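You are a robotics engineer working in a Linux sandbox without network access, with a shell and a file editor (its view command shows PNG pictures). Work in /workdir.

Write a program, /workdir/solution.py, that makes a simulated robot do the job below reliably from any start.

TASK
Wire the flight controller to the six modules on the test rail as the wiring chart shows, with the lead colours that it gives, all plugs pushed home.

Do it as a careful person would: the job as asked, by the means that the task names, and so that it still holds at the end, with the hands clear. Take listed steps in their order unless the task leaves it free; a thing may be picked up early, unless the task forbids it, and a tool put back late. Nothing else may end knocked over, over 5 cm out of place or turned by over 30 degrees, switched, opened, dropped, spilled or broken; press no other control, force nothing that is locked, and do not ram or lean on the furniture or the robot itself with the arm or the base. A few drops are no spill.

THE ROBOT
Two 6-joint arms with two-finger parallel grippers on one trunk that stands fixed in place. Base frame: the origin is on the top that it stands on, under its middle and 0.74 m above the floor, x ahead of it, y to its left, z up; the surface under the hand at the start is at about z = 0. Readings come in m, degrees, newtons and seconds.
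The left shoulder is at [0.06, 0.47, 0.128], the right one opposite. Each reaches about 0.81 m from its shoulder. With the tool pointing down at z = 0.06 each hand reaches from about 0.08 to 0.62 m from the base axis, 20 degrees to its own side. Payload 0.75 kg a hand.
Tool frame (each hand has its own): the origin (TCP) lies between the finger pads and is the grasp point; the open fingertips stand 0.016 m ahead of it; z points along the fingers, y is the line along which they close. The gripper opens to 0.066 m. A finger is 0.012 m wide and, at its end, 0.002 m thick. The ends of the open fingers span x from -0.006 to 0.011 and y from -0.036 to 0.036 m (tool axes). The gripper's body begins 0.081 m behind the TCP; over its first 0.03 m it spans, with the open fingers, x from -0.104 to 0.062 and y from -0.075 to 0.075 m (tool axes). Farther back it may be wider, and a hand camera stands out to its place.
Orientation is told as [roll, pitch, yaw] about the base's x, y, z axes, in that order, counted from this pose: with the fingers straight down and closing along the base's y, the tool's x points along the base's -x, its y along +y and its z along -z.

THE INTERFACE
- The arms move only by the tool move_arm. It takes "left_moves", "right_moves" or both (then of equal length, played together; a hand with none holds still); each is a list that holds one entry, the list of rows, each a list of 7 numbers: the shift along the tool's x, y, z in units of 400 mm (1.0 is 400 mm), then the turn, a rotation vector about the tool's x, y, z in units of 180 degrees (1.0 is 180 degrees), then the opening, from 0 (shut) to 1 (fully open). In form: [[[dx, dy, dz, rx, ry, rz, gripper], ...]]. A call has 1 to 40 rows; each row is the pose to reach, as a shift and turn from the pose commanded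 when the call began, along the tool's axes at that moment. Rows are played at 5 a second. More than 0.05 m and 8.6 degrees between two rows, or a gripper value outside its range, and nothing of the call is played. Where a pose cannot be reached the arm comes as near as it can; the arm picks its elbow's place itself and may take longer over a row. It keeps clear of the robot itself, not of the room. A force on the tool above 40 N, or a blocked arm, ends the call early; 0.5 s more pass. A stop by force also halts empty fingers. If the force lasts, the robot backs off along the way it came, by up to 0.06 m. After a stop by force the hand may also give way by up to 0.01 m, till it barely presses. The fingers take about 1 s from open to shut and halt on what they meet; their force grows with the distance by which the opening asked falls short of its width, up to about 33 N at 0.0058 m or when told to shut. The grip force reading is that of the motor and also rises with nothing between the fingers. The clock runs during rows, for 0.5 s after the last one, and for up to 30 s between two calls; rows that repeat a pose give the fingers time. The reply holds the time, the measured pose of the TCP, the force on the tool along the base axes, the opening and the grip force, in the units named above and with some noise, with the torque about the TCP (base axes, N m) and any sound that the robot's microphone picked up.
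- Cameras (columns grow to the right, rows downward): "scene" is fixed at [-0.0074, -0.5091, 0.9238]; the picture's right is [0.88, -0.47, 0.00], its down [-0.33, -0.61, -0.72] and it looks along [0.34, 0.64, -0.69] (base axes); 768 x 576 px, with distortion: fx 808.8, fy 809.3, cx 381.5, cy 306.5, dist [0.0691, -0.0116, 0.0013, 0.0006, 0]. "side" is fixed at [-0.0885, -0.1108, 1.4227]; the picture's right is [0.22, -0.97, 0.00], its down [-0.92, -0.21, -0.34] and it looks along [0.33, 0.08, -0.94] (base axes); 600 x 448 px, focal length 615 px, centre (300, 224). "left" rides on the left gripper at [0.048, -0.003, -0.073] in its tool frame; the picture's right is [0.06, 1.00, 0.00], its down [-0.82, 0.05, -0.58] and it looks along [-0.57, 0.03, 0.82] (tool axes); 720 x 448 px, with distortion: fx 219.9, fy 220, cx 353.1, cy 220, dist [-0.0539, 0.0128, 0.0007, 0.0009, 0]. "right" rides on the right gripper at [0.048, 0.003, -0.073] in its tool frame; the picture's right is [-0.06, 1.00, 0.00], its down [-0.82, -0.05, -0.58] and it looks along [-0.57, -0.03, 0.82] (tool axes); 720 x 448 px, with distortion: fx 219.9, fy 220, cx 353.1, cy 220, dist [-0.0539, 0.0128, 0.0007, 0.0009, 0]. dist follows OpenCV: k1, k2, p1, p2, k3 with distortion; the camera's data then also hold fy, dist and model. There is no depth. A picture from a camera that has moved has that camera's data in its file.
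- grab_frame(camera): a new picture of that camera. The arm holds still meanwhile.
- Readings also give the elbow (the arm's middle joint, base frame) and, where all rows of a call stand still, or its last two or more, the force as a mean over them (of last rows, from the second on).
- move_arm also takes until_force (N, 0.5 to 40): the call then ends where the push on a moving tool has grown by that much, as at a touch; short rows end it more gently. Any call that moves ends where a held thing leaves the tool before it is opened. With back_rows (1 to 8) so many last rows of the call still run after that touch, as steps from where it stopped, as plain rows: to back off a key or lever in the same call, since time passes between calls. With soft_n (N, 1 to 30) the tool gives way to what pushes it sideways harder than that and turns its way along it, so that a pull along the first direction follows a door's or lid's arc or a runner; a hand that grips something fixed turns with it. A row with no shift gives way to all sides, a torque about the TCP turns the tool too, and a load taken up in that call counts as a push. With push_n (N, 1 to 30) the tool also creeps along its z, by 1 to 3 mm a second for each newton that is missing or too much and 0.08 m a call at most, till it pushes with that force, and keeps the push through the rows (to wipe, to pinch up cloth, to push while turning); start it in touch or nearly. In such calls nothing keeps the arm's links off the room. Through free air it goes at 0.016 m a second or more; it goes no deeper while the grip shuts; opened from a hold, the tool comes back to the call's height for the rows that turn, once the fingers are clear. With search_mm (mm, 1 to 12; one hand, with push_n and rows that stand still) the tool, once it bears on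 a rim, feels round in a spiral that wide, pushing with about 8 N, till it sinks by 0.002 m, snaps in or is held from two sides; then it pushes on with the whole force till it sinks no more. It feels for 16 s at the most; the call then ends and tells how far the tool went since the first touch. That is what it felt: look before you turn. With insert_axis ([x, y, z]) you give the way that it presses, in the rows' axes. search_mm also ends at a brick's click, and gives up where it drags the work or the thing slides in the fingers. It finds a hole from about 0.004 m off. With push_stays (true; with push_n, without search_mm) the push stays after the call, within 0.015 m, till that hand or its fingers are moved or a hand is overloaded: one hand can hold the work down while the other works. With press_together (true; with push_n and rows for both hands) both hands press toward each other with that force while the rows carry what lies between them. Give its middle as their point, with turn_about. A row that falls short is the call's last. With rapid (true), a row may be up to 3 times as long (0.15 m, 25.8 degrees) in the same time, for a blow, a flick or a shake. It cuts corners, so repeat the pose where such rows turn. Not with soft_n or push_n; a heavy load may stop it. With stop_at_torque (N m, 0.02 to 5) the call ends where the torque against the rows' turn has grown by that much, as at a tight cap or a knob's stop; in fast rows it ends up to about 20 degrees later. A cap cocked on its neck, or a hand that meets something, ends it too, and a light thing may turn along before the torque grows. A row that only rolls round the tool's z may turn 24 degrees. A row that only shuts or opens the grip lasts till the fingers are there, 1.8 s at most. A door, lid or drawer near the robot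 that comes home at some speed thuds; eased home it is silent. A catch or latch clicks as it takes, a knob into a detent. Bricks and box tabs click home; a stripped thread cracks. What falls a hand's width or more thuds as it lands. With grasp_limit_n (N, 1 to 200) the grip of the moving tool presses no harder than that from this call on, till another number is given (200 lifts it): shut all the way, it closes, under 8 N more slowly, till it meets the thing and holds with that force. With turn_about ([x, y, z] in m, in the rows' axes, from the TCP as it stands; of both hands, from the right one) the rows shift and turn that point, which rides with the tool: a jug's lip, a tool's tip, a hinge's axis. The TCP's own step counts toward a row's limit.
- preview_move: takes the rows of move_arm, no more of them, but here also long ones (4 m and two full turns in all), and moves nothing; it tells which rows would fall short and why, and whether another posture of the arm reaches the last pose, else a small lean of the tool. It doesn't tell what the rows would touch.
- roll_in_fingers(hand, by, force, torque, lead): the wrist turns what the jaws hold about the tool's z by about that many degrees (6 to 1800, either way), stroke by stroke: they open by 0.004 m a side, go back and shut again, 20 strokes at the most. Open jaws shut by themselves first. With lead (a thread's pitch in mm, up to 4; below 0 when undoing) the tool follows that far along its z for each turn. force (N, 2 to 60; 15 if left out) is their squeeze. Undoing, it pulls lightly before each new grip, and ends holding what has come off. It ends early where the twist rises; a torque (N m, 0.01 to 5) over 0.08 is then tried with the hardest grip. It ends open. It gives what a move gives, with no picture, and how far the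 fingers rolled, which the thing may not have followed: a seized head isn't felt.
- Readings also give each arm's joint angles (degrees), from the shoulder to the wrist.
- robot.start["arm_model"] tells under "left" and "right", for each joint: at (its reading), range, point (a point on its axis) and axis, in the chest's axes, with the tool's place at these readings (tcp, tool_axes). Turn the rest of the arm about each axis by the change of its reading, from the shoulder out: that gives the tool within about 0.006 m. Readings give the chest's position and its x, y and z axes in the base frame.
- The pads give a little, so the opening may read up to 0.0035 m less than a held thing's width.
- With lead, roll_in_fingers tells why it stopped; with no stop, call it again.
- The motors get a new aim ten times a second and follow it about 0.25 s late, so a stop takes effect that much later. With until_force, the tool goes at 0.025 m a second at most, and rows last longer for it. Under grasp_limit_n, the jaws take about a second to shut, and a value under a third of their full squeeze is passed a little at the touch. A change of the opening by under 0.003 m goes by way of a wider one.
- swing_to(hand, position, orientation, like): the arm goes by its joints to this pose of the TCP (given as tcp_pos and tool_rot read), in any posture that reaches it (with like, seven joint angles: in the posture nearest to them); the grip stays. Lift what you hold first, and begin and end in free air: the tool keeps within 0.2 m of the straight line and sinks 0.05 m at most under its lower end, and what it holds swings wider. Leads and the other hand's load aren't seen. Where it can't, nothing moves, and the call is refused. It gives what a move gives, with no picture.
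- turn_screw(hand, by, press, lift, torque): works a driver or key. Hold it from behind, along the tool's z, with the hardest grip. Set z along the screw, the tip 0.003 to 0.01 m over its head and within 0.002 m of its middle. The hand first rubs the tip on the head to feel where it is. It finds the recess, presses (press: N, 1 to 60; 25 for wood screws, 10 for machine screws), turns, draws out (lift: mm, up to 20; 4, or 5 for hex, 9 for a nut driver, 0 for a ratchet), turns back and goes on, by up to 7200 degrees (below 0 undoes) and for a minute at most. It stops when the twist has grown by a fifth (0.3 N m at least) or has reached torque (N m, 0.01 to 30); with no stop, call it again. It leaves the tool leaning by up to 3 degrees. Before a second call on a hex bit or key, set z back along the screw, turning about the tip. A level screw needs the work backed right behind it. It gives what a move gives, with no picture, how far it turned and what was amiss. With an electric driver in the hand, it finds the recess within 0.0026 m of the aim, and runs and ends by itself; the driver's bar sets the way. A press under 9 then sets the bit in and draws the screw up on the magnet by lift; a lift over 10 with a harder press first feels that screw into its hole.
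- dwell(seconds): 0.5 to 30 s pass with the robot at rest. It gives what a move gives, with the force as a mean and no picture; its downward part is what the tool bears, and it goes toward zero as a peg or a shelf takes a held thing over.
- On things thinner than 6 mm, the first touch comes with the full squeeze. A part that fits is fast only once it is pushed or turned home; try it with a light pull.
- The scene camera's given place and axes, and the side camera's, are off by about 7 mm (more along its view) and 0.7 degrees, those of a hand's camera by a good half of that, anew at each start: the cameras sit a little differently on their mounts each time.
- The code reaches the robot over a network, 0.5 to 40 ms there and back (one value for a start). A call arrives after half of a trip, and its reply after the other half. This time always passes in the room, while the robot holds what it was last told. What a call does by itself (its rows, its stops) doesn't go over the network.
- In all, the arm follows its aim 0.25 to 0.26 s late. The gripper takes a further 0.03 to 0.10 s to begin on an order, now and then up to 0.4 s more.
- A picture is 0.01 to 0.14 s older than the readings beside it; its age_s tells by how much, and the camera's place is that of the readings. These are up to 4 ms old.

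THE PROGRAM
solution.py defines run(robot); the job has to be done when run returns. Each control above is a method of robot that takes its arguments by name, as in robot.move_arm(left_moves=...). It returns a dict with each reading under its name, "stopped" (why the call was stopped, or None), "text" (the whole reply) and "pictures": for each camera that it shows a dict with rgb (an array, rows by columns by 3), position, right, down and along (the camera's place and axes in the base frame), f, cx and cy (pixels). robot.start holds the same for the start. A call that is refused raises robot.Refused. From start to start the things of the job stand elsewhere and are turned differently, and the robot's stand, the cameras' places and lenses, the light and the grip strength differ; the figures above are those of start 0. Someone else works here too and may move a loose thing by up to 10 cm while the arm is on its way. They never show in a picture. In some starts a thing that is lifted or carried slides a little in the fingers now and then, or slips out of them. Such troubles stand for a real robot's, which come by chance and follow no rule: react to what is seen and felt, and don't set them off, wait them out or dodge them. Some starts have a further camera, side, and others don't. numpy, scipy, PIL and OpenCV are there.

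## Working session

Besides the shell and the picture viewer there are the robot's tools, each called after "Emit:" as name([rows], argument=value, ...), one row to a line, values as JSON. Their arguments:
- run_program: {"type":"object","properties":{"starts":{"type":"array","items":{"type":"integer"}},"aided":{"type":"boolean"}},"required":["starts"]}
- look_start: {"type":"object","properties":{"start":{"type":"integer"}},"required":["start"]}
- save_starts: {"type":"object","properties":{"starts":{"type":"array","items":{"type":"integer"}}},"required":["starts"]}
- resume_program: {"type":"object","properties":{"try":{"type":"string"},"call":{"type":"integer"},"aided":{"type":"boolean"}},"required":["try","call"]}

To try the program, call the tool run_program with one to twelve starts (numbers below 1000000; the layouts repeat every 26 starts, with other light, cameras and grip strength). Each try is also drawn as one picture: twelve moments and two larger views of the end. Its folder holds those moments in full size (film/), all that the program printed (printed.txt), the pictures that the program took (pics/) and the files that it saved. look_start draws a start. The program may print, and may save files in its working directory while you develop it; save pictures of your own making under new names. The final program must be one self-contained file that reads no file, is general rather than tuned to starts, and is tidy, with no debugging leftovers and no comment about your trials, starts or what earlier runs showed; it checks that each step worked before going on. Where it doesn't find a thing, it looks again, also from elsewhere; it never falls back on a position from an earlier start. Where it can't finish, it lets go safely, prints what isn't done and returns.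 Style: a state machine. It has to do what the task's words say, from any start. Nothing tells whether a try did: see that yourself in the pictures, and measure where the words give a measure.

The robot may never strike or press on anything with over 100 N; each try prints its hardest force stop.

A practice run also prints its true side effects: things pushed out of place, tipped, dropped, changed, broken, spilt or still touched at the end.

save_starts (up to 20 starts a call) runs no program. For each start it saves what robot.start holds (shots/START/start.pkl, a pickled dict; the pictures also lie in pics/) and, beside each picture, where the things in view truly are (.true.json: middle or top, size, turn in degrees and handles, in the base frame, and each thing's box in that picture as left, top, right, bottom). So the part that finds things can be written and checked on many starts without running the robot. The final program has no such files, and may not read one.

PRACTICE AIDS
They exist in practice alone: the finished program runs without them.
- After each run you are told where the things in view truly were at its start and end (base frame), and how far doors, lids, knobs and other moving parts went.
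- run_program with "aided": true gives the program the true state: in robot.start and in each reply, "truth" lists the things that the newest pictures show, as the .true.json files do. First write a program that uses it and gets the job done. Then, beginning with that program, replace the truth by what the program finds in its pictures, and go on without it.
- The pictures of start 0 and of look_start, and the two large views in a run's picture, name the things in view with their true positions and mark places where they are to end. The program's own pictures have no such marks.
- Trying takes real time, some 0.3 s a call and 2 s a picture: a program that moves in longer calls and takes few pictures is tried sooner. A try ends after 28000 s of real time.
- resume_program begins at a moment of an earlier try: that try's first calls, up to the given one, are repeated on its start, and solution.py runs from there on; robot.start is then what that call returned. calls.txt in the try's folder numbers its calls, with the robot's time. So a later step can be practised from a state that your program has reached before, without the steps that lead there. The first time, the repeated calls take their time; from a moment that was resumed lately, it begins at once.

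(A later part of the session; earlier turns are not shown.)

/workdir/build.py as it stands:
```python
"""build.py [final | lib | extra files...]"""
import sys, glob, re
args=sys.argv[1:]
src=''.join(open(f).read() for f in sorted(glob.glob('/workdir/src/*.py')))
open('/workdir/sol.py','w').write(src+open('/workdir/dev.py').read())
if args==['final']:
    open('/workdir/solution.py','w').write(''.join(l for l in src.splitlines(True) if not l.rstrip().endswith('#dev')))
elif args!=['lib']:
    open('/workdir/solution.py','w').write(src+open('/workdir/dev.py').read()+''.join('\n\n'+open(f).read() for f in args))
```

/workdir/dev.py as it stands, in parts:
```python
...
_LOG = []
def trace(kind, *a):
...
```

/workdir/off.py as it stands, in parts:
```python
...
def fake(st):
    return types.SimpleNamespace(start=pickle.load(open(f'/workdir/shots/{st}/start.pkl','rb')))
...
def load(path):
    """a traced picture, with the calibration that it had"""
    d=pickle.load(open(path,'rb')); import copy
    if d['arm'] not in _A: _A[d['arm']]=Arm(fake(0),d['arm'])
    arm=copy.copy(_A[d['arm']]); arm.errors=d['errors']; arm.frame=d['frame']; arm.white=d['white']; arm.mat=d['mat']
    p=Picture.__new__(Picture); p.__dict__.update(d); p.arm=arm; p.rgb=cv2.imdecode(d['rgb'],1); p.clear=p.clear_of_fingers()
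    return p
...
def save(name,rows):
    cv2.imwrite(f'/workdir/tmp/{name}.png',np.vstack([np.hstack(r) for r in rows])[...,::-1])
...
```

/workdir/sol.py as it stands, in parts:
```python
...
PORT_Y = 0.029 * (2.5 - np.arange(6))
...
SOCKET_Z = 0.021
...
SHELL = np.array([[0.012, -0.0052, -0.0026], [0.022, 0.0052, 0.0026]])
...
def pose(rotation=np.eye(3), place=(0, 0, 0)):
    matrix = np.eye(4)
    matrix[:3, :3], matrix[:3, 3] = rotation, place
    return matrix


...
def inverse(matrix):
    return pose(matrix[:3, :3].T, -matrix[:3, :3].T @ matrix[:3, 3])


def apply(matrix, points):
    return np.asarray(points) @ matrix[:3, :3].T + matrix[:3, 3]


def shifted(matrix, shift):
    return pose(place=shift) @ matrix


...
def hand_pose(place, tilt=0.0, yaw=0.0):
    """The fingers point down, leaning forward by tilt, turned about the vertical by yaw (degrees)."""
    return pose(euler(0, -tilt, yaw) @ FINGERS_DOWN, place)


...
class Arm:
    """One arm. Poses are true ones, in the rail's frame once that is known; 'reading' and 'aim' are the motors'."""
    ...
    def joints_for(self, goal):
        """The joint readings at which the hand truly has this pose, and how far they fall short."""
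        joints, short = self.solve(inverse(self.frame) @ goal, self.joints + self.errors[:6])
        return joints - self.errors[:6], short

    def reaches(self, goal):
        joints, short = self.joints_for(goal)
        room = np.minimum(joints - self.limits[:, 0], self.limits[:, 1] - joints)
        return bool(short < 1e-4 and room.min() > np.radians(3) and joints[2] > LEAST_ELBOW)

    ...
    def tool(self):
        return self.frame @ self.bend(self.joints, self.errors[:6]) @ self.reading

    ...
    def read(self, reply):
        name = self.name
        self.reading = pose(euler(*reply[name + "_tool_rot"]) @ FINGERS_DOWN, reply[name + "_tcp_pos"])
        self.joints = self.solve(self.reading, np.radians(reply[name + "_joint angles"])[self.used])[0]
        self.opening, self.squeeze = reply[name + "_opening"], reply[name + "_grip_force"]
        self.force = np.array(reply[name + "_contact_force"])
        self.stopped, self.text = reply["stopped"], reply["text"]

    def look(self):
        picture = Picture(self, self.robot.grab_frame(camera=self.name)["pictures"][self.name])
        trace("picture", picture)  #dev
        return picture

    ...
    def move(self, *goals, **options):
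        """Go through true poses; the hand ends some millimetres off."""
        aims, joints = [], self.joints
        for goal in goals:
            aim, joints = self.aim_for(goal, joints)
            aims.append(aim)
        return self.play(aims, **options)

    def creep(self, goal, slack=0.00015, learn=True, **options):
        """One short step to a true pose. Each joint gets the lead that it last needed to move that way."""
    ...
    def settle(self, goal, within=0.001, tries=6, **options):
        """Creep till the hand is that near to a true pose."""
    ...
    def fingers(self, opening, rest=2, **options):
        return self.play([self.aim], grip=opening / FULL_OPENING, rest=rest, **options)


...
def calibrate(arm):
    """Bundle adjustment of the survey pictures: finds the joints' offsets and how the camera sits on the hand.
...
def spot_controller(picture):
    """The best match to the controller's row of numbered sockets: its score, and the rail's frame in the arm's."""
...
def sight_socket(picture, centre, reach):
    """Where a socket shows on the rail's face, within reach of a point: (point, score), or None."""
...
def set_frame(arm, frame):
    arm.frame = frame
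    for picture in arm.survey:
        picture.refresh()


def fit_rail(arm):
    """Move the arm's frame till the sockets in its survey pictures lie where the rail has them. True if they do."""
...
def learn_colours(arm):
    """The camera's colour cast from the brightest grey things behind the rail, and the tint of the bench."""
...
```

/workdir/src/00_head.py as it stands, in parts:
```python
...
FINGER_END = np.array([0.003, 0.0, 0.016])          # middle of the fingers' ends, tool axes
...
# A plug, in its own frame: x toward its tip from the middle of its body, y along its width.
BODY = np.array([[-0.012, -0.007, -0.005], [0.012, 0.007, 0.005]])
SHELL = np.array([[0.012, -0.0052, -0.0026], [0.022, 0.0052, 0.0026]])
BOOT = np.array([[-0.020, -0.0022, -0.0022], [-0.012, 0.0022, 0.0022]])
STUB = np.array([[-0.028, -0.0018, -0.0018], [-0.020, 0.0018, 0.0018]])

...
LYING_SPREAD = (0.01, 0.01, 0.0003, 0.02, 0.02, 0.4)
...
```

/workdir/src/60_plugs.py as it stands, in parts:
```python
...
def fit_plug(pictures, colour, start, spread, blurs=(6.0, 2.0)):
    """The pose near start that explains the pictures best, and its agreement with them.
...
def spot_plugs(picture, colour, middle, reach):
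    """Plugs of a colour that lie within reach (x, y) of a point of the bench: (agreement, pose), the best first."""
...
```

```bash
cd /workdir && cat src/55_colour.py src/60_plugs.py; ls runs; ls runs/005*; cat mont.py
```

```text
# --------------------------------------------------------------------------- colours

def ramp(value, low, high):
    return np.clip((value - low) / (high - low), 0, 1)


def tint(rgb):
    """Colour without brightness as a complex number: 0 for grey, its angle the hue."""
    rgb = np.asarray(rgb, np.float32) + 2
    red, green, blue = np.moveaxis(rgb / rgb.sum(-1, keepdims=True), -1, 0)
    return (red - (green + blue) / 2) + 1j * np.float32(0.866) * (green - blue)


def shades(picture):
    """For each pixel, how surely it shows each paint, something white or of metal, or something black."""
    if picture.layers is None:
        rgb = picture.rgb / picture.arm.white
        smooth = cv2.GaussianBlur(rgb, (0, 0), 0.5)
        colour, light = tint(smooth), smooth.mean(2)
        mat = picture.arm.mat
        is_mat = (np.abs(colour - mat) < 0.45 * abs(mat)) * picture.clear
        coarse = [cv2.resize(layer, None, fx=1 / 8, fy=1 / 8, interpolation=cv2.INTER_AREA) for layer in (light * is_mat, is_mat)]
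        near, weight = [cv2.GaussianBlur(layer, (0, 0), 1.5) + 0.02 * cv2.GaussianBlur(layer, (0, 0), 10) for layer in coarse]
        light = light / cv2.resize((near + 1e-3) / (weight + 1e-5), light.shape[::-1])
        layers = {}
        for name, (paint, spread) in PAINTS.items():
            share = (colour - 0.6 * mat) / (tint(paint) - 0.6 * mat)
            stray = np.abs(np.degrees(np.angle(share))) / spread
            layers[name] = ramp(np.abs(share), 0.25, 0.7) * ramp(stray, 1.3, 0.7) * ramp(light, 0.15, 0.3)
        grey = ramp((colour / mat).real, 0.9, 0.3)
        layers["white"] = ramp(light + 0.45 * grey, 1.25, 1.85) * ramp(np.abs(colour), 0.16, 0.09)
        layers["black"] = ramp(light, 0.75, 0.4) * ramp(np.abs(colour), 0.3, 0.15)
        picture.layers = {name: (layer * picture.clear).astype(np.float32) for name, layer in layers.items()}
    return picture.layers


def learn_colours(arm):
    """The camera's colour cast from the brightest grey things behind the rail, and the tint of the bench."""
    behind = grid((0.06, 0.25, 0.0), (0, -0.005, 0), (0.003, 0, 0.005), 100, 50)
    bench = grid((-0.02, 0.25, 0.0), (0, -0.005, 0), (-0.005, 0, 0), 100, 50)
    seen = [np.concatenate([picture.sample(picture.rgb, points)[picture.sample(picture.clear, points) > 0.99]
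                            for picture in arm.survey]).astype(np.float32) for points in (behind, bench)]
    grey = seen[0][(np.abs(tint(seen[0])) < 0.1) & (seen[0].min(1) > 110) & (seen[0].max(1) < 250)]
    white = np.median(grey / grey.mean(1, keepdims=True), 0) if len(grey) else np.ones(3)
    arm.white = white.astype(np.float32)
    arm.mat = tint(np.median(seen[1], 0) / arm.white)
    trace("note", "colours", arm.white, arm.mat)  #dev


# --------------------------------------------------------------------------- plugs

def corners(box):
    return np.array(list(itertools.product(*box.T)))


def cover(outline, pixels, blur):
    """How much of each pixel the convex hull of some points covers."""
    hull = outline[cv2.convexHull(outline.astype(np.float32), returnPoints=False)[:, 0]]
    along = np.roll(hull, -1, 0) - hull
    inward = along[:, ::-1] * [-1, 1] / np.maximum(np.linalg.norm(along, axis=1), 1e-9)[:, None]
    depth = pixels @ inward.T - (hull * inward).sum(1)
    return np.clip(0.5 + depth.min(1) / blur, 0, 1)


class PlugView:
    """The part of a picture around a plug, to compare with the plug as it would look in a given pose."""

    def __init__(self, picture, colour, plug, margin=10):
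        self.picture, self.colour = picture, colour
        outline = picture.project(apply(plug, np.r_[corners(SHELL), corners(BODY), corners(STUB)]))
        size = np.array(picture.rgb.shape[1::-1])
        low, high = [np.clip(end, 0, size).astype(int) for end in (outline.min(0) - margin, outline.max(0) + margin)]
        stride = 1 + int(np.prod(high - low) > 9000)
        columns, rows = [a.ravel() for a in np.meshgrid(*[np.arange(a, b, stride) for a, b in zip(low, high)])]
        layers = {name: layer[rows, columns] for name, layer in shades(picture).items()}
        self.pixels = np.c_[columns, rows].astype(float)
        self.seen = np.array([layers[colour], layers["white"], layers["black"]])
        self.others = np.clip(sum(layers[name] for name in PAINTS if name != colour), 0, 1)
        self.clear = picture.clear[rows, columns]

    def drawn(self, plug, blur=2.0):
        """Where the paint, the metal and the black boot would show."""
        eye = apply(inverse(plug), self.picture.pose[:3, 3])[0]
        parts = sorted([(SHELL, 1), (BODY, 0), (BOOT, 2), (STUB, 0)],
                       key=lambda part: -max(part[0][0, 0] - eye, eye - part[0][1, 0]))
        image = np.zeros_like(self.seen, float)
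        for box, layer in parts:
            share = cover(self.picture.project(apply(plug, corners(box))), self.pixels, blur)
            image *= 1 - share
            image[layer] += share
        if self.colour == "white":
            image[:2] = image[0] + image[1]
        return image

    def misses(self, plug, blur):
        drawn = self.drawn(plug, blur)
        weight = self.clear * (1 - 0.7 * self.others) * np.array([[1.0], [0.8], [0.4]])
        return ((drawn - self.seen) * weight).ravel()

    def agreement(self, plug):
        """0 to 1: whether the body, the shell and the boot show where they should, and the paint ends there."""
        drawn = self.drawn(plug)
        inner = self.clear * (drawn > 0.9)
        shown = (inner * self.seen).sum(1) / np.maximum(inner.sum(1), 1)
        rim = self.clear * (self.drawn(plug, 12.0)[0] > 0.1) * (drawn.sum(0) == 0)
        spill = (rim * self.seen[0]).sum() / max(rim.sum(), 1)
        return float(shown @ [0.55, 0.3, 0.15] - 0.7 * spill)


def fit_plug(pictures, colour, start, spread, blurs=(6.0, 2.0)):
    """The pose near start that explains the pictures best, and its agreement with them.

    spread tells how far it may be off along and about the plug's own axes."""
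    step, spread = np.zeros(6), np.asarray(spread)

    def plug(values):
        return start @ nudged(np.eye(4), values * spread)

    for blur in blurs:
        views = [PlugView(picture, colour, plug(step)) for picture in pictures]
        views = [view for view in views if view.clear.sum() > 30]
        if not views:
            return start, 0.0
        step = least_squares(lambda values: np.r_[np.concatenate([view.misses(plug(values - 10), blur) for view in views]),
                                                  1.5 * (values - 10)],
                             step + 10, method="lm", diff_step=1e-3, xtol=1e-4, ftol=1e-4, max_nfev=100).x - 10
    return plug(step), float(np.mean([view.agreement(plug(step)) for view in views]))


def spot_plugs(picture, colour, middle, reach):
    """Plugs of a colour that lie within reach (x, y) of a point of the bench: (agreement, pose), the best first."""
    size, layers = 0.001, shades(picture)
    rows, columns = (2 * np.asarray(reach) / size).astype(int)
    points = grid((middle[0] + reach[0], middle[1] + reach[1], BODY[1, 2] + 0.001), (0, -size, 0), (-size, 0, 0), columns, rows)
    paint = cv2.GaussianBlur(picture.sample(layers[colour], points), (0, 0), 0.0045 / size)
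    steep = np.linalg.norm(points - picture.pose[:3, 3], axis=2) < 2.3 * picture.pose[2, 3]
    peaks = (paint > 0.55) & (paint >= cv2.dilate(paint, np.ones((13, 13)))) & steep & ~on_rail(points)
    probes = [(layers[colour], 0.45, [(x, y, 0.002) for x in (-0.008, 0, 0.008) for y in (-0.004, 0.004)]),
              (layers["white"], 0.3, [(x, y, 0.002) for x in (0.016, 0.020) for y in (-0.003, 0.003)]),
              (layers["black"], 0.25, [(x, 0, 0.001) for x in (-0.0155, -0.018)]),
              (layers[colour], 0.15, [(x, 0, -0.001) for x in (-0.025, -0.030)]),
              (layers[colour], -0.4, [(x, y, 0) for x in (-0.008, 0.008) for y in (-0.013, 0.013)] + [(0.03, 0, 0)])]
    trials = np.array([pose(euler(0, 0, yaw)) @ pose(place=(x, y, 0))
                       for yaw in range(0, 360, 10) for x in (-0.008, -0.004, 0, 0.004) for y in (-0.003, 0, 0.003)])
    found = []
    for peak in points[peaks][np.argsort(-paint[peaks])][:14]:
        place = np.r_[peak[:2], BODY[1, 2]]
        score = sum(weight * picture.sample(layer, (trials[:, :3, :3] @ np.transpose(spots)).transpose(0, 2, 1)
                                            + trials[:, None, :3, 3] + place).mean(1) for layer, weight, spots in probes)
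        start = shifted(trials[score.argmax()], place)
        if score.max() > 0.5 and all(np.linalg.norm((start - plug)[:3, 3]) > 0.008 for _, plug in found):
            plug, agreement = fit_plug([picture], colour, start, LYING_SPREAD)
            found.append((agreement, plug))
    return sorted(found, key=lambda item: -item[0])


def on_rail(points, margin=0.0):
    return (points[..., 0] > -margin) & (points[..., 0] < RAIL_DEPTH + margin) & (np.abs(points[..., 1]) < RAIL_END + margin)
003_start15
004_start15
004_start18
005_start11
005_start15
005_start20
006_start11
runs/005_start11:
calls.txt
film
film.png
log.pkl
log.txt
pics
printed.txt
solution.py

runs/005_start15:
calls.txt
film
film.png
log.pkl
log.txt
pics
printed.txt
solution.py

runs/005_start20:
calls.txt
film
film.png
log.pkl
log.txt
pics
printed.txt
solution.py
import sys, cv2, numpy as np
# mont.py out cols scale crop(x0,y0,x1,y1 or -) files...
out,cols,sc,crop=sys.argv[1],int(sys.argv[2]),float(sys.argv[3]),sys.argv[4]
ims=[]
for f in sys.argv[5:]:
    im=cv2.imread(f)
    if crop!='-':
        x0,y0,x1,y1=map(int,crop.split(',')); im=im[y0:y1,x0:x1]
    im=cv2.resize(im,None,fx=sc,fy=sc,interpolation=cv2.INTER_CUBIC if sc>1 else cv2.INTER_AREA)
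    cv2.putText(im,f.split('/')[-1][:-4],(4,14),0,0.5,(0,255,255),1)
    ims.append(im)
h=max(i.shape[0] for i in ims); w=max(i.shape[1] for i in ims)
ims=[np.pad(i,((0,h-i.shape[0]),(0,w-i.shape[1]),(0,0))) for i in ims]
while len(ims)%cols: ims.append(ims[0]*0)
cv2.imwrite(out,np.vstack([np.hstack(ims[k:k+cols]) for k in range(0,len(ims),cols)]))
```

View /workdir/start0/pics/000_scene.png

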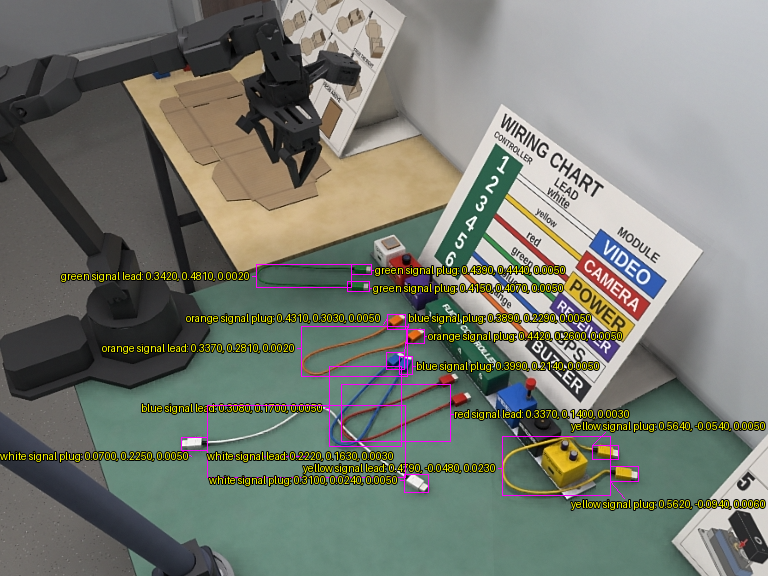

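```bash
cd /workdir && cat > src/70_survey.py <<'EOF'


# --------------------------------------------------------------------------- finding the rail

# Views as (x, y, z, tilt, yaw): the first ones in the base frame, high over the bench; the near ones at the rail.
REST = {"left": (0.28, 0.47, 0.22, 0, 0), "right": (0.30, -0.36, 0.22, 0, 0)}
FIRST_VIEWS = {
    "left": [(0.36, 0.40, 0.22, 15, -20), (0.30, 0.32, 0.16, 25, 0), (0.40, 0.30, 0.22, 0, 0), (0.41, 0.20, 0.15, 10, 0),
             (0.40, 0.12, 0.22, 0, 10), (0.30, 0.20, 0.24, 35, 0), (0.24, 0.25, 0.15, 20, 10)],
    "right": [(0.36, -0.20, 0.25, 15, 30), (0.30, -0.10, 0.18, 25, 15), (0.41, -0.10, 0.15, 15, 0),
              (0.34, 0.00, 0.20, 10, -10), (0.38, 0.05, 0.15, 15, 30), (0.30, 0.06, 0.17, 20, 45),
              (0.33, -0.02, 0.22, 35, 35)]}
NEAR_VIEWS = {
    "left": [(-0.10, 0.005, 0.10, 35, 30), (-0.06, -0.115, 0.14, 20, 25), (-0.03, -0.175, 0.075, 25, 0),
             (-0.03, -0.095, 0.075, 25, 0), (-0.03, 0.005, 0.075, 25, 0), (-0.10, 0.085, 0.10, 35, -30),
             (-0.03, 0.105, 0.075, 25, 0), (-0.03, 0.195, 0.075, 25, 0), (-0.04, 0.185, 0.12, 25, -15)],
    "right": [(-0.06, -0.13, 0.09, 25, 30), (-0.04, -0.17, 0.075, 25, 10), (-0.03, -0.215, 0.075, 25, 0),
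              (-0.10, -0.235, 0.09, 35, -25), (-0.03, -0.275, 0.075, 25, 0), (-0.06, -0.30, 0.09, 30, 30)]}


def view_pose(view):
    return hand_pose(view[:3], *view[3:])


def take_views(arm, views):
    for view in views:
        if arm.reaches(view_pose(view)) and arm.move(view_pose(view), rest=1):
            arm.survey.append(arm.look())
        else:  #dev
            trace("note", "view missed", view)  #dev


def find_rail(arm):
    """Look over the bench, calibrate the arm and tie its frame to the rail. True if that worked."""
    set_frame(arm, np.eye(4))
    count = len(arm.survey)
    take_views(arm, FIRST_VIEWS[arm.name])
    if calibrate(arm) is None:
        return False
    score, rail = max((spot_controller(picture) for picture in arm.survey[count + 3:]), key=lambda found: found[0])
    trace("note", "controller", score, rail[:3, 3])  #dev
    if score < 0.55:
        return False
    set_frame(arm, inverse(rail))
    take_views(arm, NEAR_VIEWS[arm.name])
    if calibrate(arm) is None or not fit_rail(arm):
        return False
    learn_colours(arm)
    return True
EOF
cat >> dev.py <<'EOF'


def keep(name, *things):
    """state for resume_program"""
    import copy, io
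    class P(pickle.Pickler):
        def persistent_id(self, o):
            if hasattr(o, 'move_arm') and not isinstance(o, type): return 'robot'
        def reducer_override(self, o):
            if isinstance(o, type) and o.__name__ in globals() and globals()[o.__name__] is o: return eval, (f'__import__("builtins")._G["{o.__name__}"]',)
            if isinstance(o, Picture):
                d = dict(o.__dict__); d.update(rgb=np.zeros((448, 720, 3), 'u1')[:1, :1], layers=None, features=None, clear=None)
                return object.__new__, (Picture,), d
            return NotImplemented
    os.makedirs('state', exist_ok=True)
    P(open(f'state/{name}.pkl', 'wb')).dump(things)
    trace('note', 'kept', name, 'call', _LOG[1])
def recall(robot, path):
    import builtins; builtins._G = globals()
    class U(pickle.Unpickler):
        def persistent_load(self, pid): return robot
    return U(open(path, 'rb')).load()
EOF
cat > tmp/e1.py <<'EOF'
def run(robot):
    L, R = Arm(robot, 'left'), Arm(robot, 'right')
    R.move(view_pose(REST['right']))
    t=time.time()
    print(find_rail(L), time.time()-t)
    L.move(L.frame @ view_pose(REST['left']))
    print(find_rail(R), time.time()-t)
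    R.move(R.frame @ view_pose(REST['right']))
    keep('survey', L, R)
EOF
python3 build.py tmp/e1.py; python3 - <<'EOF'
from off import *
for n in ('left','right'):
    a=Arm(fake(11),n)
    for v in FIRST_VIEWS[n]+[REST[n]]: print(n,v,a.reaches(view_pose(v)), np.degrees(a.joints_for(view_pose(v))[0]).round())
    a.frame=pose(place=(-0.478,-0.195,0))
    for v in NEAR_VIEWS[n]: print(n,v,a.reaches(view_pose(v)), np.degrees(a.joints_for(view_pose(v))[0]).round())
EOF
```

```text
left (0.36, 0.4, 0.22, 15, -20) True [ 12. -19. 113.   2.  72.  -9.]
left (0.3, 0.32, 0.16, 25, 0) True [ 44. -25. 131. -20.  57.  53.]
left (0.4, 0.3, 0.22, 0, 0) True [27.  4. 87.  0. 89. 27.]
left (0.41, 0.2, 0.15, 10, 0) True [41. 12. 90. -7. 71. 42.]
left (0.4, 0.12, 0.22, 0, 10) True [ 46.  28.  52.   0. 100.  56.]
left (0.3, 0.2, 0.24, 35, 0) True [ 65. -11. 107. -33.  71.  72.]
left (0.24, 0.25, 0.15, 20, 10) True [ 64. -16. 125. -21.  67.  81.]
left (0.28, 0.47, 0.22, 0, 0) True [ -0. -26. 117.  -0.  89.  -0.]
left (-0.1, 0.005, 0.1, 35, 30) True [ 56.  14. 104. -39.  65. 104.]
left (-0.06, -0.115, 0.14, 20, 25) True [ 55.  33.  61. -20.  83.  82.]
left (-0.03, -0.175, 0.075, 25, 0) True [ 56.  43.  57. -22.  67.  62.]
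left (-0.03, -0.095, 0.075, 25, 0) True [ 51.  29.  82. -23.  55.  62.]
left (-0.03, 0.005, 0.075, 25, 0) True [ 42.  17. 102. -23.  45.  56.]
left (-0.1, 0.085, 0.1, 35, -30) True [ 31. -10. 134.  -2.  20.   3.]
left (-0.03, 0.105, 0.075, 25, 0) True [ 29.   7. 116. -20.  37.  43.]
left (-0.03, 0.195, 0.075, 25, 0) True [ 15.   1. 123. -12.  32.  23.]
left (-0.04, 0.185, 0.12, 25, -15) True [ 13.  -5. 121.   1.  39.  -3.]
right (0.36, -0.2, 0.25, 15, 30) True [44. -1. 88. -4. 78. 14.]
right (0.3, -0.1, 0.18, 25, 15) True [ 66.   6.  96. -21.  64.  58.]
right (0.41, -0.1, 0.15, 15, 0) True [ 51.  24.  72. -12.  74.  53.]
right (0.34, 0.0, 0.2, 10, -10) False [ 63.  44.  28. -10. 105.  70.]
right (0.38, 0.05, 0.15, 15, 30) False [61. 55. 17. -8. 95. 29.]
right (0.3, 0.06, 0.17, 20, 45) True [68. 34. 52. -8. 75. 24.]
right (0.33, -0.02, 0.22, 35, 35) True [ 65.  13.  82. -20.  56.  37.]
right (0.3, -0.36, 0.22, 0, 0) True [ 25. -18. 110.   0.  88.  25.]
right (-0.06, -0.13, 0.09, 25, 30) True [ 60.  50.  40. -13.  68.  33.]
right (-0.04, -0.17, 0.075, 25, 10) True [ 58.  49.  46. -20.  69.  53.]
right (-0.03, -0.215, 0.075, 25, 0) True [ 56.  43.  57. -22.  67.  62.]
right (-0.1, -0.235, 0.09, 35, -25) True [ 66.  38.  66. -36.  79.  99.]
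right (-0.03, -0.275, 0.075, 25, 0) True [ 52.  32.  76. -23.  58.  62.]
right (-0.06, -0.3, 0.09, 30, 30) True [ 49.  18.  99. -16.  36.  30.]
```

```bash
cd /workdir && sed -i 's/(0.34, 0.00, 0.20, 10, -10), (0.38, 0.05, 0.15, 15, 30), (0.30, 0.06, 0.17, 20, 45),/(0.33, -0.03, 0.19, 10, -10), (0.38, 0.02, 0.14, 25, 35), (0.32, 0.07, 0.15, 30, 45),/' src/70_survey.py && python3 build.py tmp/e1.py; python3 - <<'EOF'
from off import *
for n in ('right',):
    a=Arm(fake(11),n)
    for v in FIRST_VIEWS[n]+[REST[n]]: print(n,v,a.reaches(view_pose(v)), np.degrees(a.joints_for(view_pose(v))[0]).round())
EOF
```

```text
right (0.36, -0.2, 0.25, 15, 30) True [44. -1. 88. -4. 78. 14.]
right (0.3, -0.1, 0.18, 25, 15) True [ 66.   6.  96. -21.  64.  58.]
right (0.41, -0.1, 0.15, 15, 0) True [ 51.  24.  72. -12.  74.  53.]
right (0.33, -0.03, 0.19, 10, -10) True [62. 31. 52. -9. 93. 71.]
right (0.38, 0.02, 0.14, 25, 35) True [ 60.  32.  64. -12.  62.  29.]
right (0.32, 0.07, 0.15, 30, 45) True [ 68.  32.  64. -13.  57.  28.]
right (0.33, -0.02, 0.22, 35, 35) True [ 65.  13.  82. -20.  56.  37.]
right (0.3, -0.36, 0.22, 0, 0) True [ 25. -18. 110.   0.  88.  25.]
```

Emit:
run_program(starts=[15])

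```text
start 15: the program ran to its end; ended at 105 s after 61 calls; force stops 0; side effects: none; picture: runs/007_start15/film.png
truly, at the start (base frame, m): blue signal lead middle [0.256, 0.217, 0.002]; blue signal plug middle [0.358, 0.236, 0.005], turned -92.0 degrees; blue signal plug middle [0.357, 0.192, 0.005], turned -92.0 degrees; yellow signal lead middle [0.256, -0.034, 0.002]; yellow signal plug middle [0.356, -0.006, 0.005], turned -86.0 degrees; yellow signal plug middle [0.359, -0.049, 0.005], turned -86.0 degrees; green signal lead middle [0.311, 0.454, 0.002]; green signal plug middle [0.414, 0.46, 0.005], turned -99.0 degrees; green signal plug middle [0.408, 0.417, 0.005], turned -99.0 degrees; white signal lead middle [0.28, 0.051, 0.002]; white signal plug middle [0.378, 0.085, 0.005], turned -83.0 degrees; white signal plug middle [0.383, 0.041, 0.005], turned -83.0 degrees; orange signal lead middle [0.342, 0.271, 0.002]; orange signal plug middle [0.44, 0.295, 0.005], turned -83.0 degrees; orange signal plug middle [0.445, 0.252, 0.005], turned -83.0 degrees; red signal lead middle [0.332, 0.142, 0.002]
truly, at the end (base frame, m): blue signal lead middle [0.256, 0.217, 0.002]; blue signal plug middle [0.358, 0.236, 0.005], turned -92.0 degrees; blue signal plug middle [0.357, 0.192, 0.005], turned -92.0 degrees; yellow signal lead middle [0.256, -0.034, 0.002]; yellow signal plug middle [0.356, -0.006, 0.005], turned -86.0 degrees; yellow signal plug middle [0.359, -0.049, 0.005], turned -86.0 degrees; green signal lead middle [0.311, 0.454, 0.002]; green signal plug middle [0.414, 0.46, 0.005], turned -99.0 degrees; green signal plug middle [0.408, 0.417, 0.005], turned -99.0 degrees; white signal lead middle [0.28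, 0.051, 0.002]; white signal plug middle [0.378, 0.085, 0.005], turned -83.0 degrees; white signal plug middle [0.383, 0.041, 0.005], turned -83.0 degrees; orange signal lead middle [0.342, 0.271, 0.002]; orange signal plug middle [0.44, 0.295, 0.005], turned -83.0 degrees; orange signal plug middle [0.445, 0.252, 0.005], turned -83.0 degrees; red signal lead middle [0.332, 0.142, 0.002]
True 69.55507445335388
True 139.68261861801147
```

```bash
cd /workdir && grep '#' runs/007_start15/log.txt; tail -5 runs/007_start15/log.txt; tail -3 runs/007_start15/calls.txt; ls runs/007_start15 runs/007_start15/state; du -sh runs; df -h /workdir | tail -1
```

```text
# calibrate left 7 pics 1119 obs med 0.147 dq [ 0.    0.94  0.18  0.23 -1.06 -1.11  0.52 -0.57 -0.31] [-4.   1.5 10.1]
# controller 0.8235853314399719 [ 0.47577341  0.19188345 -0.009     ]
# calibrate left 16 pics 2936 obs med 0.198 dq [-0.    0.96  0.14  0.22 -1.11 -1.14  0.46 -0.43 -0.28] [-4.6  1.5 10. ]
# rail left 40 sightings 40 good rms [0.43 0.37] frame [ 0.4728  0.1915 -0.0053  0.0016  0.0118 -0.0014]
# colours [1.0052084  0.99344265 1.        ] (-0.071787566+0.02602452j)
# calibrate right 7 pics 700 obs med 0.127 dq [-0.    0.17 -0.4  -2.49 -0.55  2.47 -0.02 -0.12  0.03] [ 0.8 -4.  -6.5]
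# controller 0.6768026351928711 [ 0.49195549  0.18991478 -0.002     ]
# calibrate right 13 pics 1596 obs med 0.167 dq [-0.    0.22 -0.32 -2.46 -0.68  2.6   0.03 -0.14 -0.01] [ 0.6 -4.3 -6.6]
# rail right 26 sightings 26 good rms [0.41 0.44] frame [ 0.4841  0.1853  0.0015  0.0019 -0.0005 -0.0147]
# colours [1.0103858 1.0044643 0.9846154] (-0.07234979+0.026522785j)
# kept survey call 61
# calibrate right 13 pics 1596 obs med 0.167 dq [-0.    0.22 -0.32 -2.46 -0.68  2.6   0.03 -0.14 -0.01] [ 0.6 -4.3 -6.6]
# rail right 26 sightings 26 good rms [0.41 0.44] frame [ 0.4841  0.1853  0.0015  0.0019 -0.0005 -0.0147]
# colours [1.0103858 1.0044643 0.9846154] (-0.07234979+0.026522785j)
61 mv r n8 [-174.8 -546.7  220.6] [-0.3 -0.5  0.6] e[-3.  -0.9  0.3] F[3.7 0.9 2.2] op66.1 sq0.1  
# kept survey call 61
59 92.2 s move_arm
60 92.3 s grab_frame
61 105.0 s move_arm
runs/007_start15:
calls.txt
film
film.png
log.txt
pics
pk
printed.txt
solution.py
state

runs/007_start15/state:
survey.pkl
267M	runs
/dev/vda        252G  1.8G   80G   3% /
```

```bash
cd /workdir && python3 - <<'EOF'
import re
s=open('src/00_head.py').read()
s=s.replace("BODY = np.array([[-0.012, -0.007, -0.005], [0.012, 0.007, 0.005]])","BODY = np.array([[-0.010, -0.007, -0.005], [0.010, 0.007, 0.005]])")
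s=s.replace("SHELL = np.array([[0.012, -0.0052, -0.0026], [0.022, 0.0052, 0.0026]])","SHELL = np.array([[0.010, -0.0052, -0.0026], [0.017, 0.0052, 0.0026]])")
s=s.replace("BOOT = np.array([[-0.020, -0.0022, -0.0022], [-0.012, 0.0022, 0.0022]])","BOOT = np.array([[-0.018, -0.0022, -0.0022], [-0.010, 0.0022, 0.0022]])")
s=s.replace("STUB = np.array([[-0.028, -0.0018, -0.0018], [-0.020, 0.0018, 0.0018]])","STUB = np.array([[-0.026, -0.0018, -0.0018], [-0.018, 0.0018, 0.0018]])")
open('src/00_head.py','w').write(s)
s=open('src/60_plugs.py').read()
s=s.replace("for x in (0.016, 0.020) for y","for x in (0.013, 0.016) for y").replace("(-0.0155, -0.018)","(-0.0135, -0.016)").replace("for x in (-0.008, 0, 0.008) for y in (-0.004, 0.004)","for x in (-0.007, 0, 0.007) for y in (-0.004, 0.004)")
open('src/60_plugs.py','w').write(s)
EOF
cat > tmp/e2.py <<'EOF'
def show(T): return f"{(T[:3,3]*1000).round(1)} {Rotation.from_matrix(T[:3,:3]).as_euler('xyz',degrees=True).round(1)}"
def grasp_pose(plug, tilt=20, back=0.002, height=0.0035):
    heading = np.degrees(np.arctan2(plug[1,0], plug[0,0]))
    p = apply(plug, [-back,0,0]); p[2]=height
    return hand_pose(p, tilt, heading) @ pose(place=-FINGER_END)
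def run(robot):
    L, R = recall(robot, '/workdir/runs/007_start15/state/survey.pkl')
    L.read(robot.start); R.read(robot.start)
    guess=np.array([0.358-0.473,0.236-0.1915,0.005])
    L.move(hand_pose(guess+[0,0,0.09],10,0), grip=0.4, rest=1)
    p=L.look()
    found=spot_plugs(p,'blue',guess,(0.025,0.025))
    plug=found[0][1]; trace('note',found[0][0],show(plug))
    g=grasp_pose(plug)
    pics=[p]
    for h in (0.04,0.018):
        L.move(shifted(g,[0,0,h]),speed=0.08); L.settle(shifted(g,[0,0,h]))
        pics.append(L.look())
        plug,a=fit_plug(pics[-1:],'blue',plug,LYING_SPREAD); trace('note',a,show(plug))
        g=grasp_pose(plug)
    for h in (0.008,0.003):
        L.creep(shifted(g,[0,0,h]))
    L.settle(g,0.0007)
    trace('note','want',show(g))
    p=L.look()
    L.fingers(0,rest=4)
    p=L.look()
    L.move(shifted(g,[0,0,0.03]),speed=0.05)
    p=L.look()
    L.move(shifted(g,[0,0,0.06]),speed=0.05)
    p=L.look()
    keep('held',L,R,plug,g)
EOF
python3 build.py tmp/e2.py
```

```text
(no output)
```

Emit:
resume_program(try="007_start15", call=61)

```text
start 15: the program ran to its end; ended at 121 s after 19 calls; force stops 0; side effects: blue signal lead a is still touched; picture: runs/008_start15/film.png
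truly, at the start (base frame, m): blue signal lead middle [0.256, 0.217, 0.002]; blue signal plug middle [0.358, 0.236, 0.005], turned -92.0 degrees; blue signal plug middle [0.357, 0.192, 0.005], turned -92.0 degrees; yellow signal lead middle [0.256, -0.034, 0.002]; yellow signal plug middle [0.356, -0.006, 0.005], turned -86.0 degrees; yellow signal plug middle [0.359, -0.049, 0.005], turned -86.0 degrees; green signal lead middle [0.311, 0.454, 0.002]; green signal plug middle [0.414, 0.46, 0.005], turned -99.0 degrees; green signal plug middle [0.408, 0.417, 0.005], turned -99.0 degrees; white signal lead middle [0.28, 0.051, 0.002]; white signal plug middle [0.378, 0.085, 0.005], turned -83.0 degrees; white signal plug middle [0.383, 0.041, 0.005], turned -83.0 degrees; orange signal lead middle [0.342, 0.271, 0.002]; orange signal plug middle [0.44, 0.295, 0.005], turned -83.0 degrees; orange signal plug middle [0.445, 0.252, 0.005], turned -83.0 degrees; red signal lead middle [0.332, 0.142, 0.002]
truly, at the end (base frame, m): blue signal lead middle [0.259, 0.222, 0.018]; blue signal plug middle [0.357, 0.238, 0.062], turned -93.0 degrees; blue signal plug middle [0.357, 0.192, 0.005], turned -92.0 degrees; yellow signal lead middle [0.256, -0.034, 0.002]; yellow signal plug middle [0.356, -0.006, 0.005], turned -86.0 degrees; yellow signal plug middle [0.359, -0.049, 0.005], turned -86.0 degrees; green signal lead middle [0.311, 0.454, 0.002]; green signal plug middle [0.414, 0.46, 0.005], turned -99.0 degrees; green signal plug middle [0.408, 0.417, 0.005], turned -99.0 degrees; white signal lead middle [0.28, 0.051, 0.002]; white signal plug middle [0.378, 0.085, 0.005], turned -83.0 degrees; white signal plug middle [0.383, 0.041, 0.005], turned -83.0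 degrees; orange signal lead middle [0.34, 0.271, 0.002]; orange signal plug middle [0.44, 0.295, 0.005], turned -83.0 degrees; orange signal plug middle [0.443, 0.252, 0.005], turned -83.0 degrees; red signal lead middle [0.332, 0.142, 0.002]
```

```bash
cd /workdir && cat runs/008_start15/log.txt; ls runs/008_start15/pk; cat >> off.py <<'EOF'
def crop(p,x0,y0,x1,y1,S=3,g=0.7):
    im=(255*(p.rgb[y0:y1,x0:x1]/255.)**g).astype('u1')
    return np.ascontiguousarray(cv2.resize(im,None,fx=S,fy=S,interpolation=cv2.INTER_CUBIC)[::-1,::-1])
def pks(run): return sorted(glob.glob(f'/workdir/runs/{run:03d}_*/pk/*.pkl'))
EOF
python3 - <<'EOF'
from off import *
P=[load(f) for f in pks(8)]
ims=[crop(p,290,130,430,310,3) for p in P[1:]]+[crop(P[0],290,130,430,310,3)]
save('a',[ims[:3],ims[3:]])
EOF
```

```text
1 mv l n8 [-115.5   45.4   96.3] [-0.2 -9.7  0.1] e[ 1.5 -2.9  0.9] F[-4.   3.5 -0.3] op25.9 sq0.1  
2 pic left
# 0.9153707444667817 [-114.    43.5    5. ] [-1.1 -0.6 -2. ]
3 mv l n3 [-116.8   42.6   61.5] [ -0.2 -20.   -1.7] e[-2.7  0.6 -0.6] F[ 2.  -2.7  1.1] op25.9 sq0.2  
4 mv l n1 [-117.2   42.3   61.2] [ -0.1 -20.2  -1.9] e[-3.   1.   0.9] F[ 3.2 -1.7  0. ] op25.9 sq0.0  
5 mv l n1 [-119.3   43.5   59.2] [  0.1 -20.   -2. ] e[-1.8  0.7  2.2] F[ 3.8 -3.  -0.5] op25.9 sq0.1  
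6 pic left
# 0.9007603116333486 [-114.8   44.1    4.8] [-1.9 -0.3 -1.9]
7 mv l n2 [-119.7   42.7   40.3] [ -0.3 -20.   -2. ] e[-1.2  2.2 -3.4] F[ 0.2 -1.5  1.2] op25.9 sq0.1  
8 mv l n1 [-120.    45.    37.7] [ -0.3 -20.1  -2. ] e[-1.3  2.2 -3.5] F[ 1.4 -1.3  2.5] op25.9 sq0.1  
9 pic left
# 0.9003429979085923 [-114.4   43.8    4.7] [-2.4  0.2 -2.1]
10 mv l n3 [-119.    43.9   28. ] [  0.  -20.2  -1.8] e[-2.6  1.2 -3.9] F[ 1.4 -1.8  2.8] op25.9 sq0.1  
11 mv l n2 [-119.    43.9   23.2] [  0.2 -19.9  -2.3] e[-2.1  2.1 -4.4] F[ 0.8 -1.7  2.4] op25.9 sq0.0  
12 mv l n1 [-119.1   43.7   19.9] [  0.2 -19.9  -2.4] e[-2.   2.4 -4.5] F[ 1.2 -1.7  2.6] op25.9 sq0.0  
# want [-119.1   44.    19.6] [180.   20.  177.9]
13 pic left
14 mv l n5 [-118.8   44.3   19.2] [  0.  -20.1  -2.5] e[-2.3  1.8 -3.7] F[ 1.5 -2.5  3.4] op13.1 sq23.6  
15 pic left
16 mv l n4 [-120.4   45.9   46.4] [  0.4 -19.6  -2.3] e[ 2.2 -3.6  7.6] F[ 0.   1.1 -3.9] op13.1 sq24.2  
17 pic left
18 mv l n4 [-120.    45.9   75.9] [  0.5 -19.8  -2.2] e[ 1.6 -3.3  8.1] F[ 0.4  0.1 -3.3] op13.1 sq23.6  
19 pic left
# kept held call 19
0002.pkl
0006.pkl
0009.pkl
0013.pkl
0015.pkl
0017.pkl
0019.pklTraceback (most recent call last):
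  File "<stdin>", line 4, in <module>
  File "/workdir/off.py", line 24, in save
    cv2.imwrite(f'/workdir/tmp/{name}.png',np.vstack([np.hstack(r) for r in rows])[...,::-1])
                                           ~~~~~~~~~^^^^^^^^^^^^^^^^^^^^^^^^^^^^^^
    return _nx.concatenate(arrs, 0, dtype=dtype, casting=casting)
           ~~~~~~~~~~~~~~~^^^^^^^^^^^^^^^^^^^^^^^^^^^^^^^^^^^^^^^
ValueError: all the input array dimensions except for the concatenation axis must match exactly, but along dimension 1, the array at index 0 has size 1260 and the array at index 1 has size 1680
```

View /workdir/tmp/a.png

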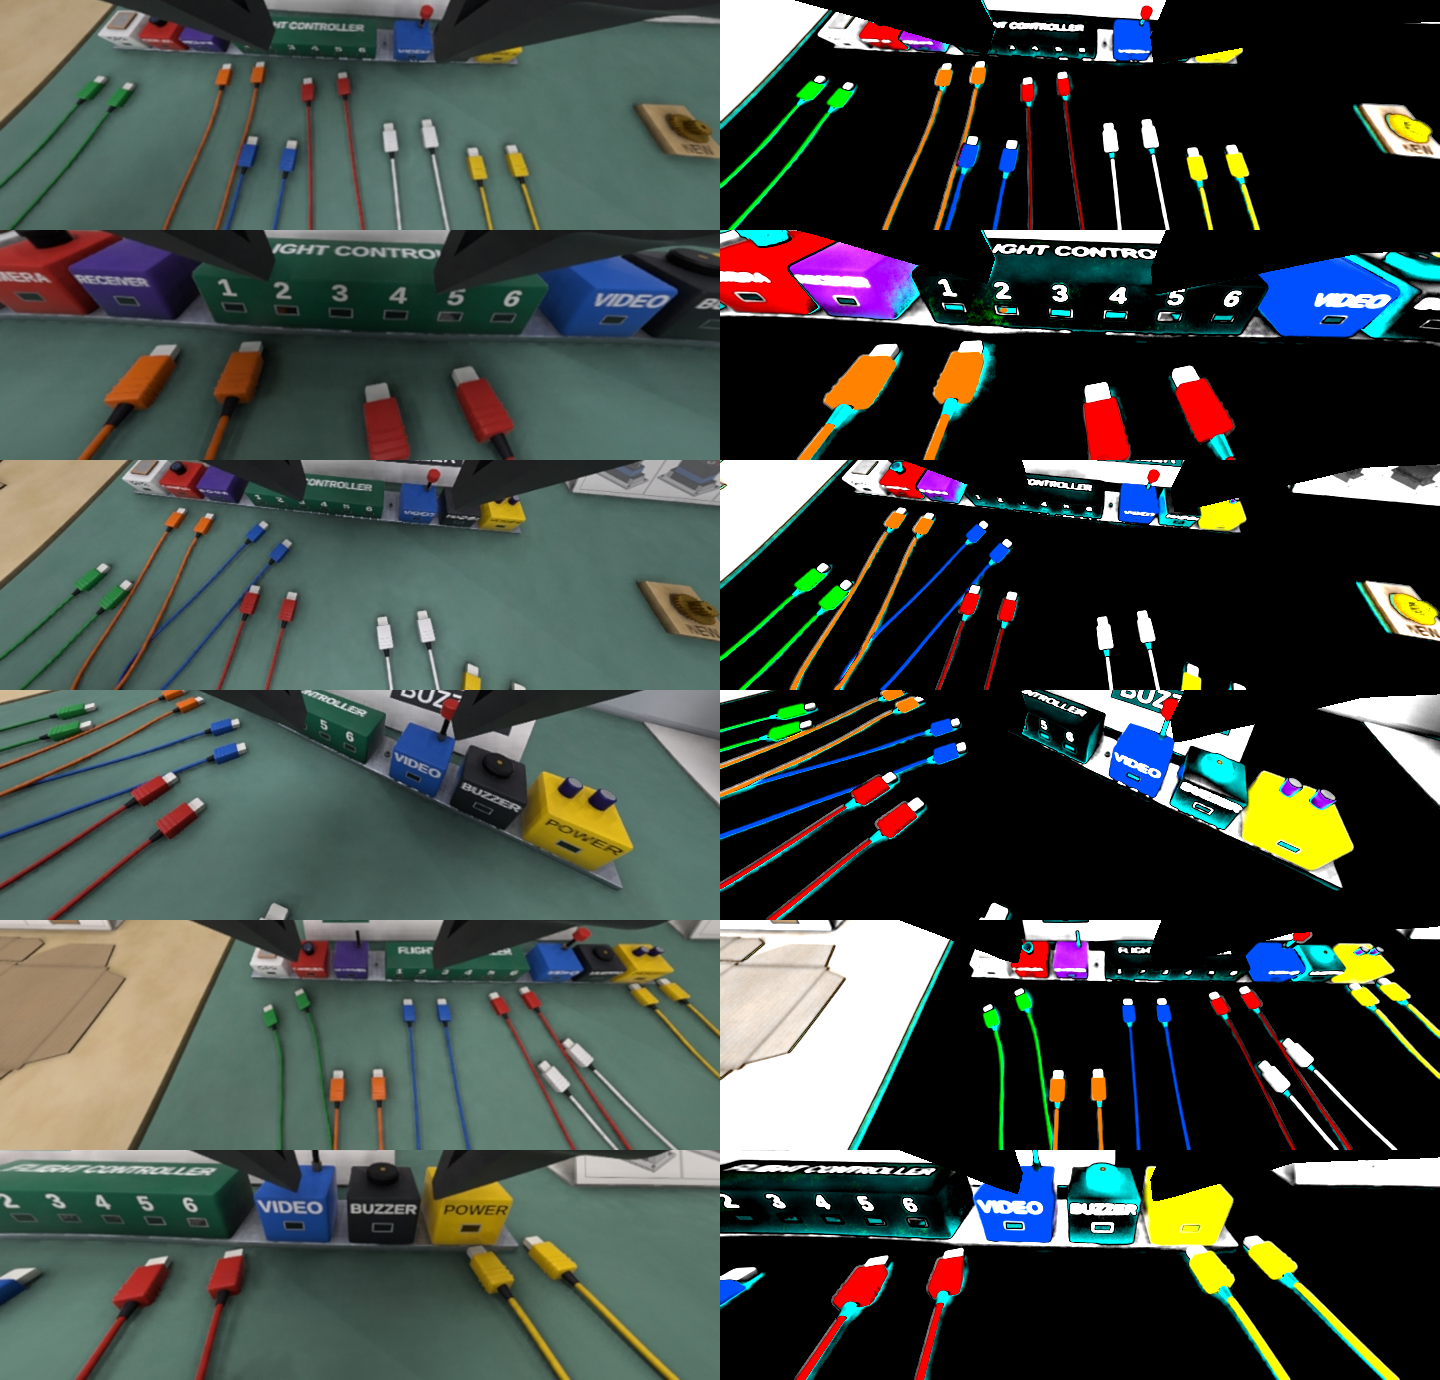

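```bash
cd /workdir && python3 - <<'EOF'
from off import *
P=[load(f) for f in pks(8)]
ims=[crop(p,290,140,420,300,3) for p in P[1:]]
save('a',[ims[:3],ims[3:]])
EOF
```

```text
(no output)
```

View /workdir/tmp/a.png

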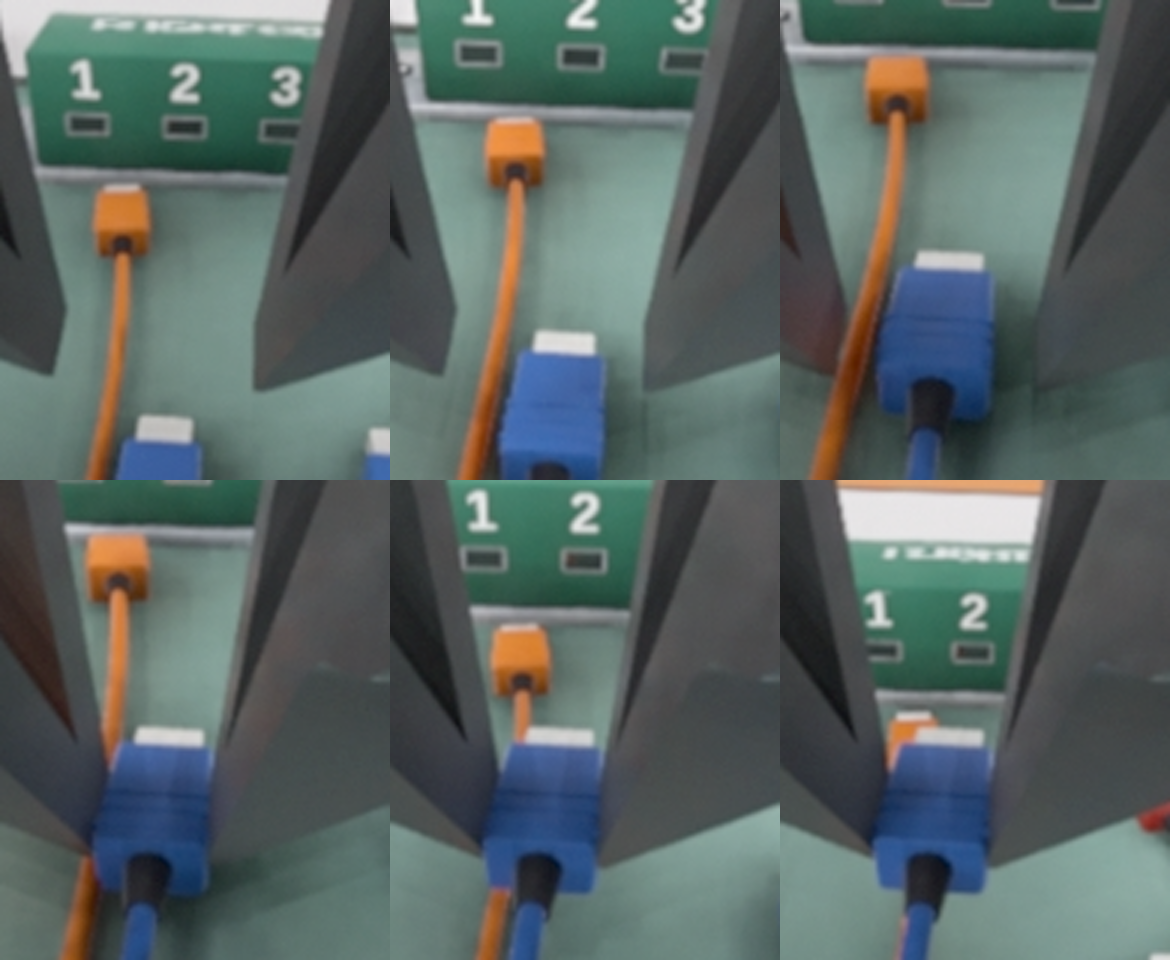

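```bash
cd /workdir && cat > tmp/lib_e.py <<'EOF'
def show(T): return f"{(T[:3,3]*1000).round(1)} {Rotation.from_matrix(T[:3,:3]).as_euler('xyz',degrees=True).round(1)}"
def grasp_pose(plug, tilt=20, back=0.002, height=0.0035):
    heading = np.degrees(np.arctan2(plug[1,0], plug[0,0]))
    p = apply(plug, [-back,0,0]); p[2]=height
    return hand_pose(p, tilt, heading) @ pose(place=-FINGER_END)
EOF
cat > tmp/e3.py <<'EOF'
def run(robot):
    L, R, plug, g = recall(robot, '/workdir/runs/008_start15/state/held.pkl')
    L.read(robot.start); R.read(robot.start)
    held = inverse(g) @ plug
    p=L.look()
    f,a=fit_plug([p],'blue',L.tool@held,(0.002,0.001,0.002,0.02,0.05,0.02)); trace('note',a,show(held),show(inverse(L.tool)@f))
    held=inverse(L.tool)@f
    sock=np.array([0,PORT_Y[4],SOCKET_Z])
    def at(gap,dz=0): return pose(place=sock+[-SHELL[1,0]-gap,0,dz])@inverse(held)
    L.move(at(0.03,0.04)); L.move(at(0.02),speed=0.05)
    for gap in (0.016,0.012):
        L.creep(at(gap))
    p=L.look(); s=sight_socket(p,sock,0.003); trace('note','socket',s, 'tip',show(L.tool@held@pose(place=(SHELL[1,0],0,0))))
    f,a=fit_plug([p],'blue',L.tool@held,(0.002,0.001,0.002,0.02,0.05,0.02)); trace('note',a,show(inverse(L.tool)@f))
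    for gap in (0.009,0.006,0.004,0.003,0.002):
        L.creep(at(gap)); trace('note','tip',show(L.tool@held@pose(place=(SHELL[1,0],0,0))))
    p=L.look()
    keep('near',L,R,held,sock)
    for gap in np.arange(0.001,-0.0101,-0.001):
        L.creep(at(gap),learn=False); trace('note','tip',show(L.tool@held@pose(place=(SHELL[1,0],0,0))))
        if round(gap*1000)%3==0: p=L.look()
    keep('in',L,R,held,sock)
EOF
python3 build.py tmp/lib_e.py tmp/e3.py
```

```text
(no output)
```

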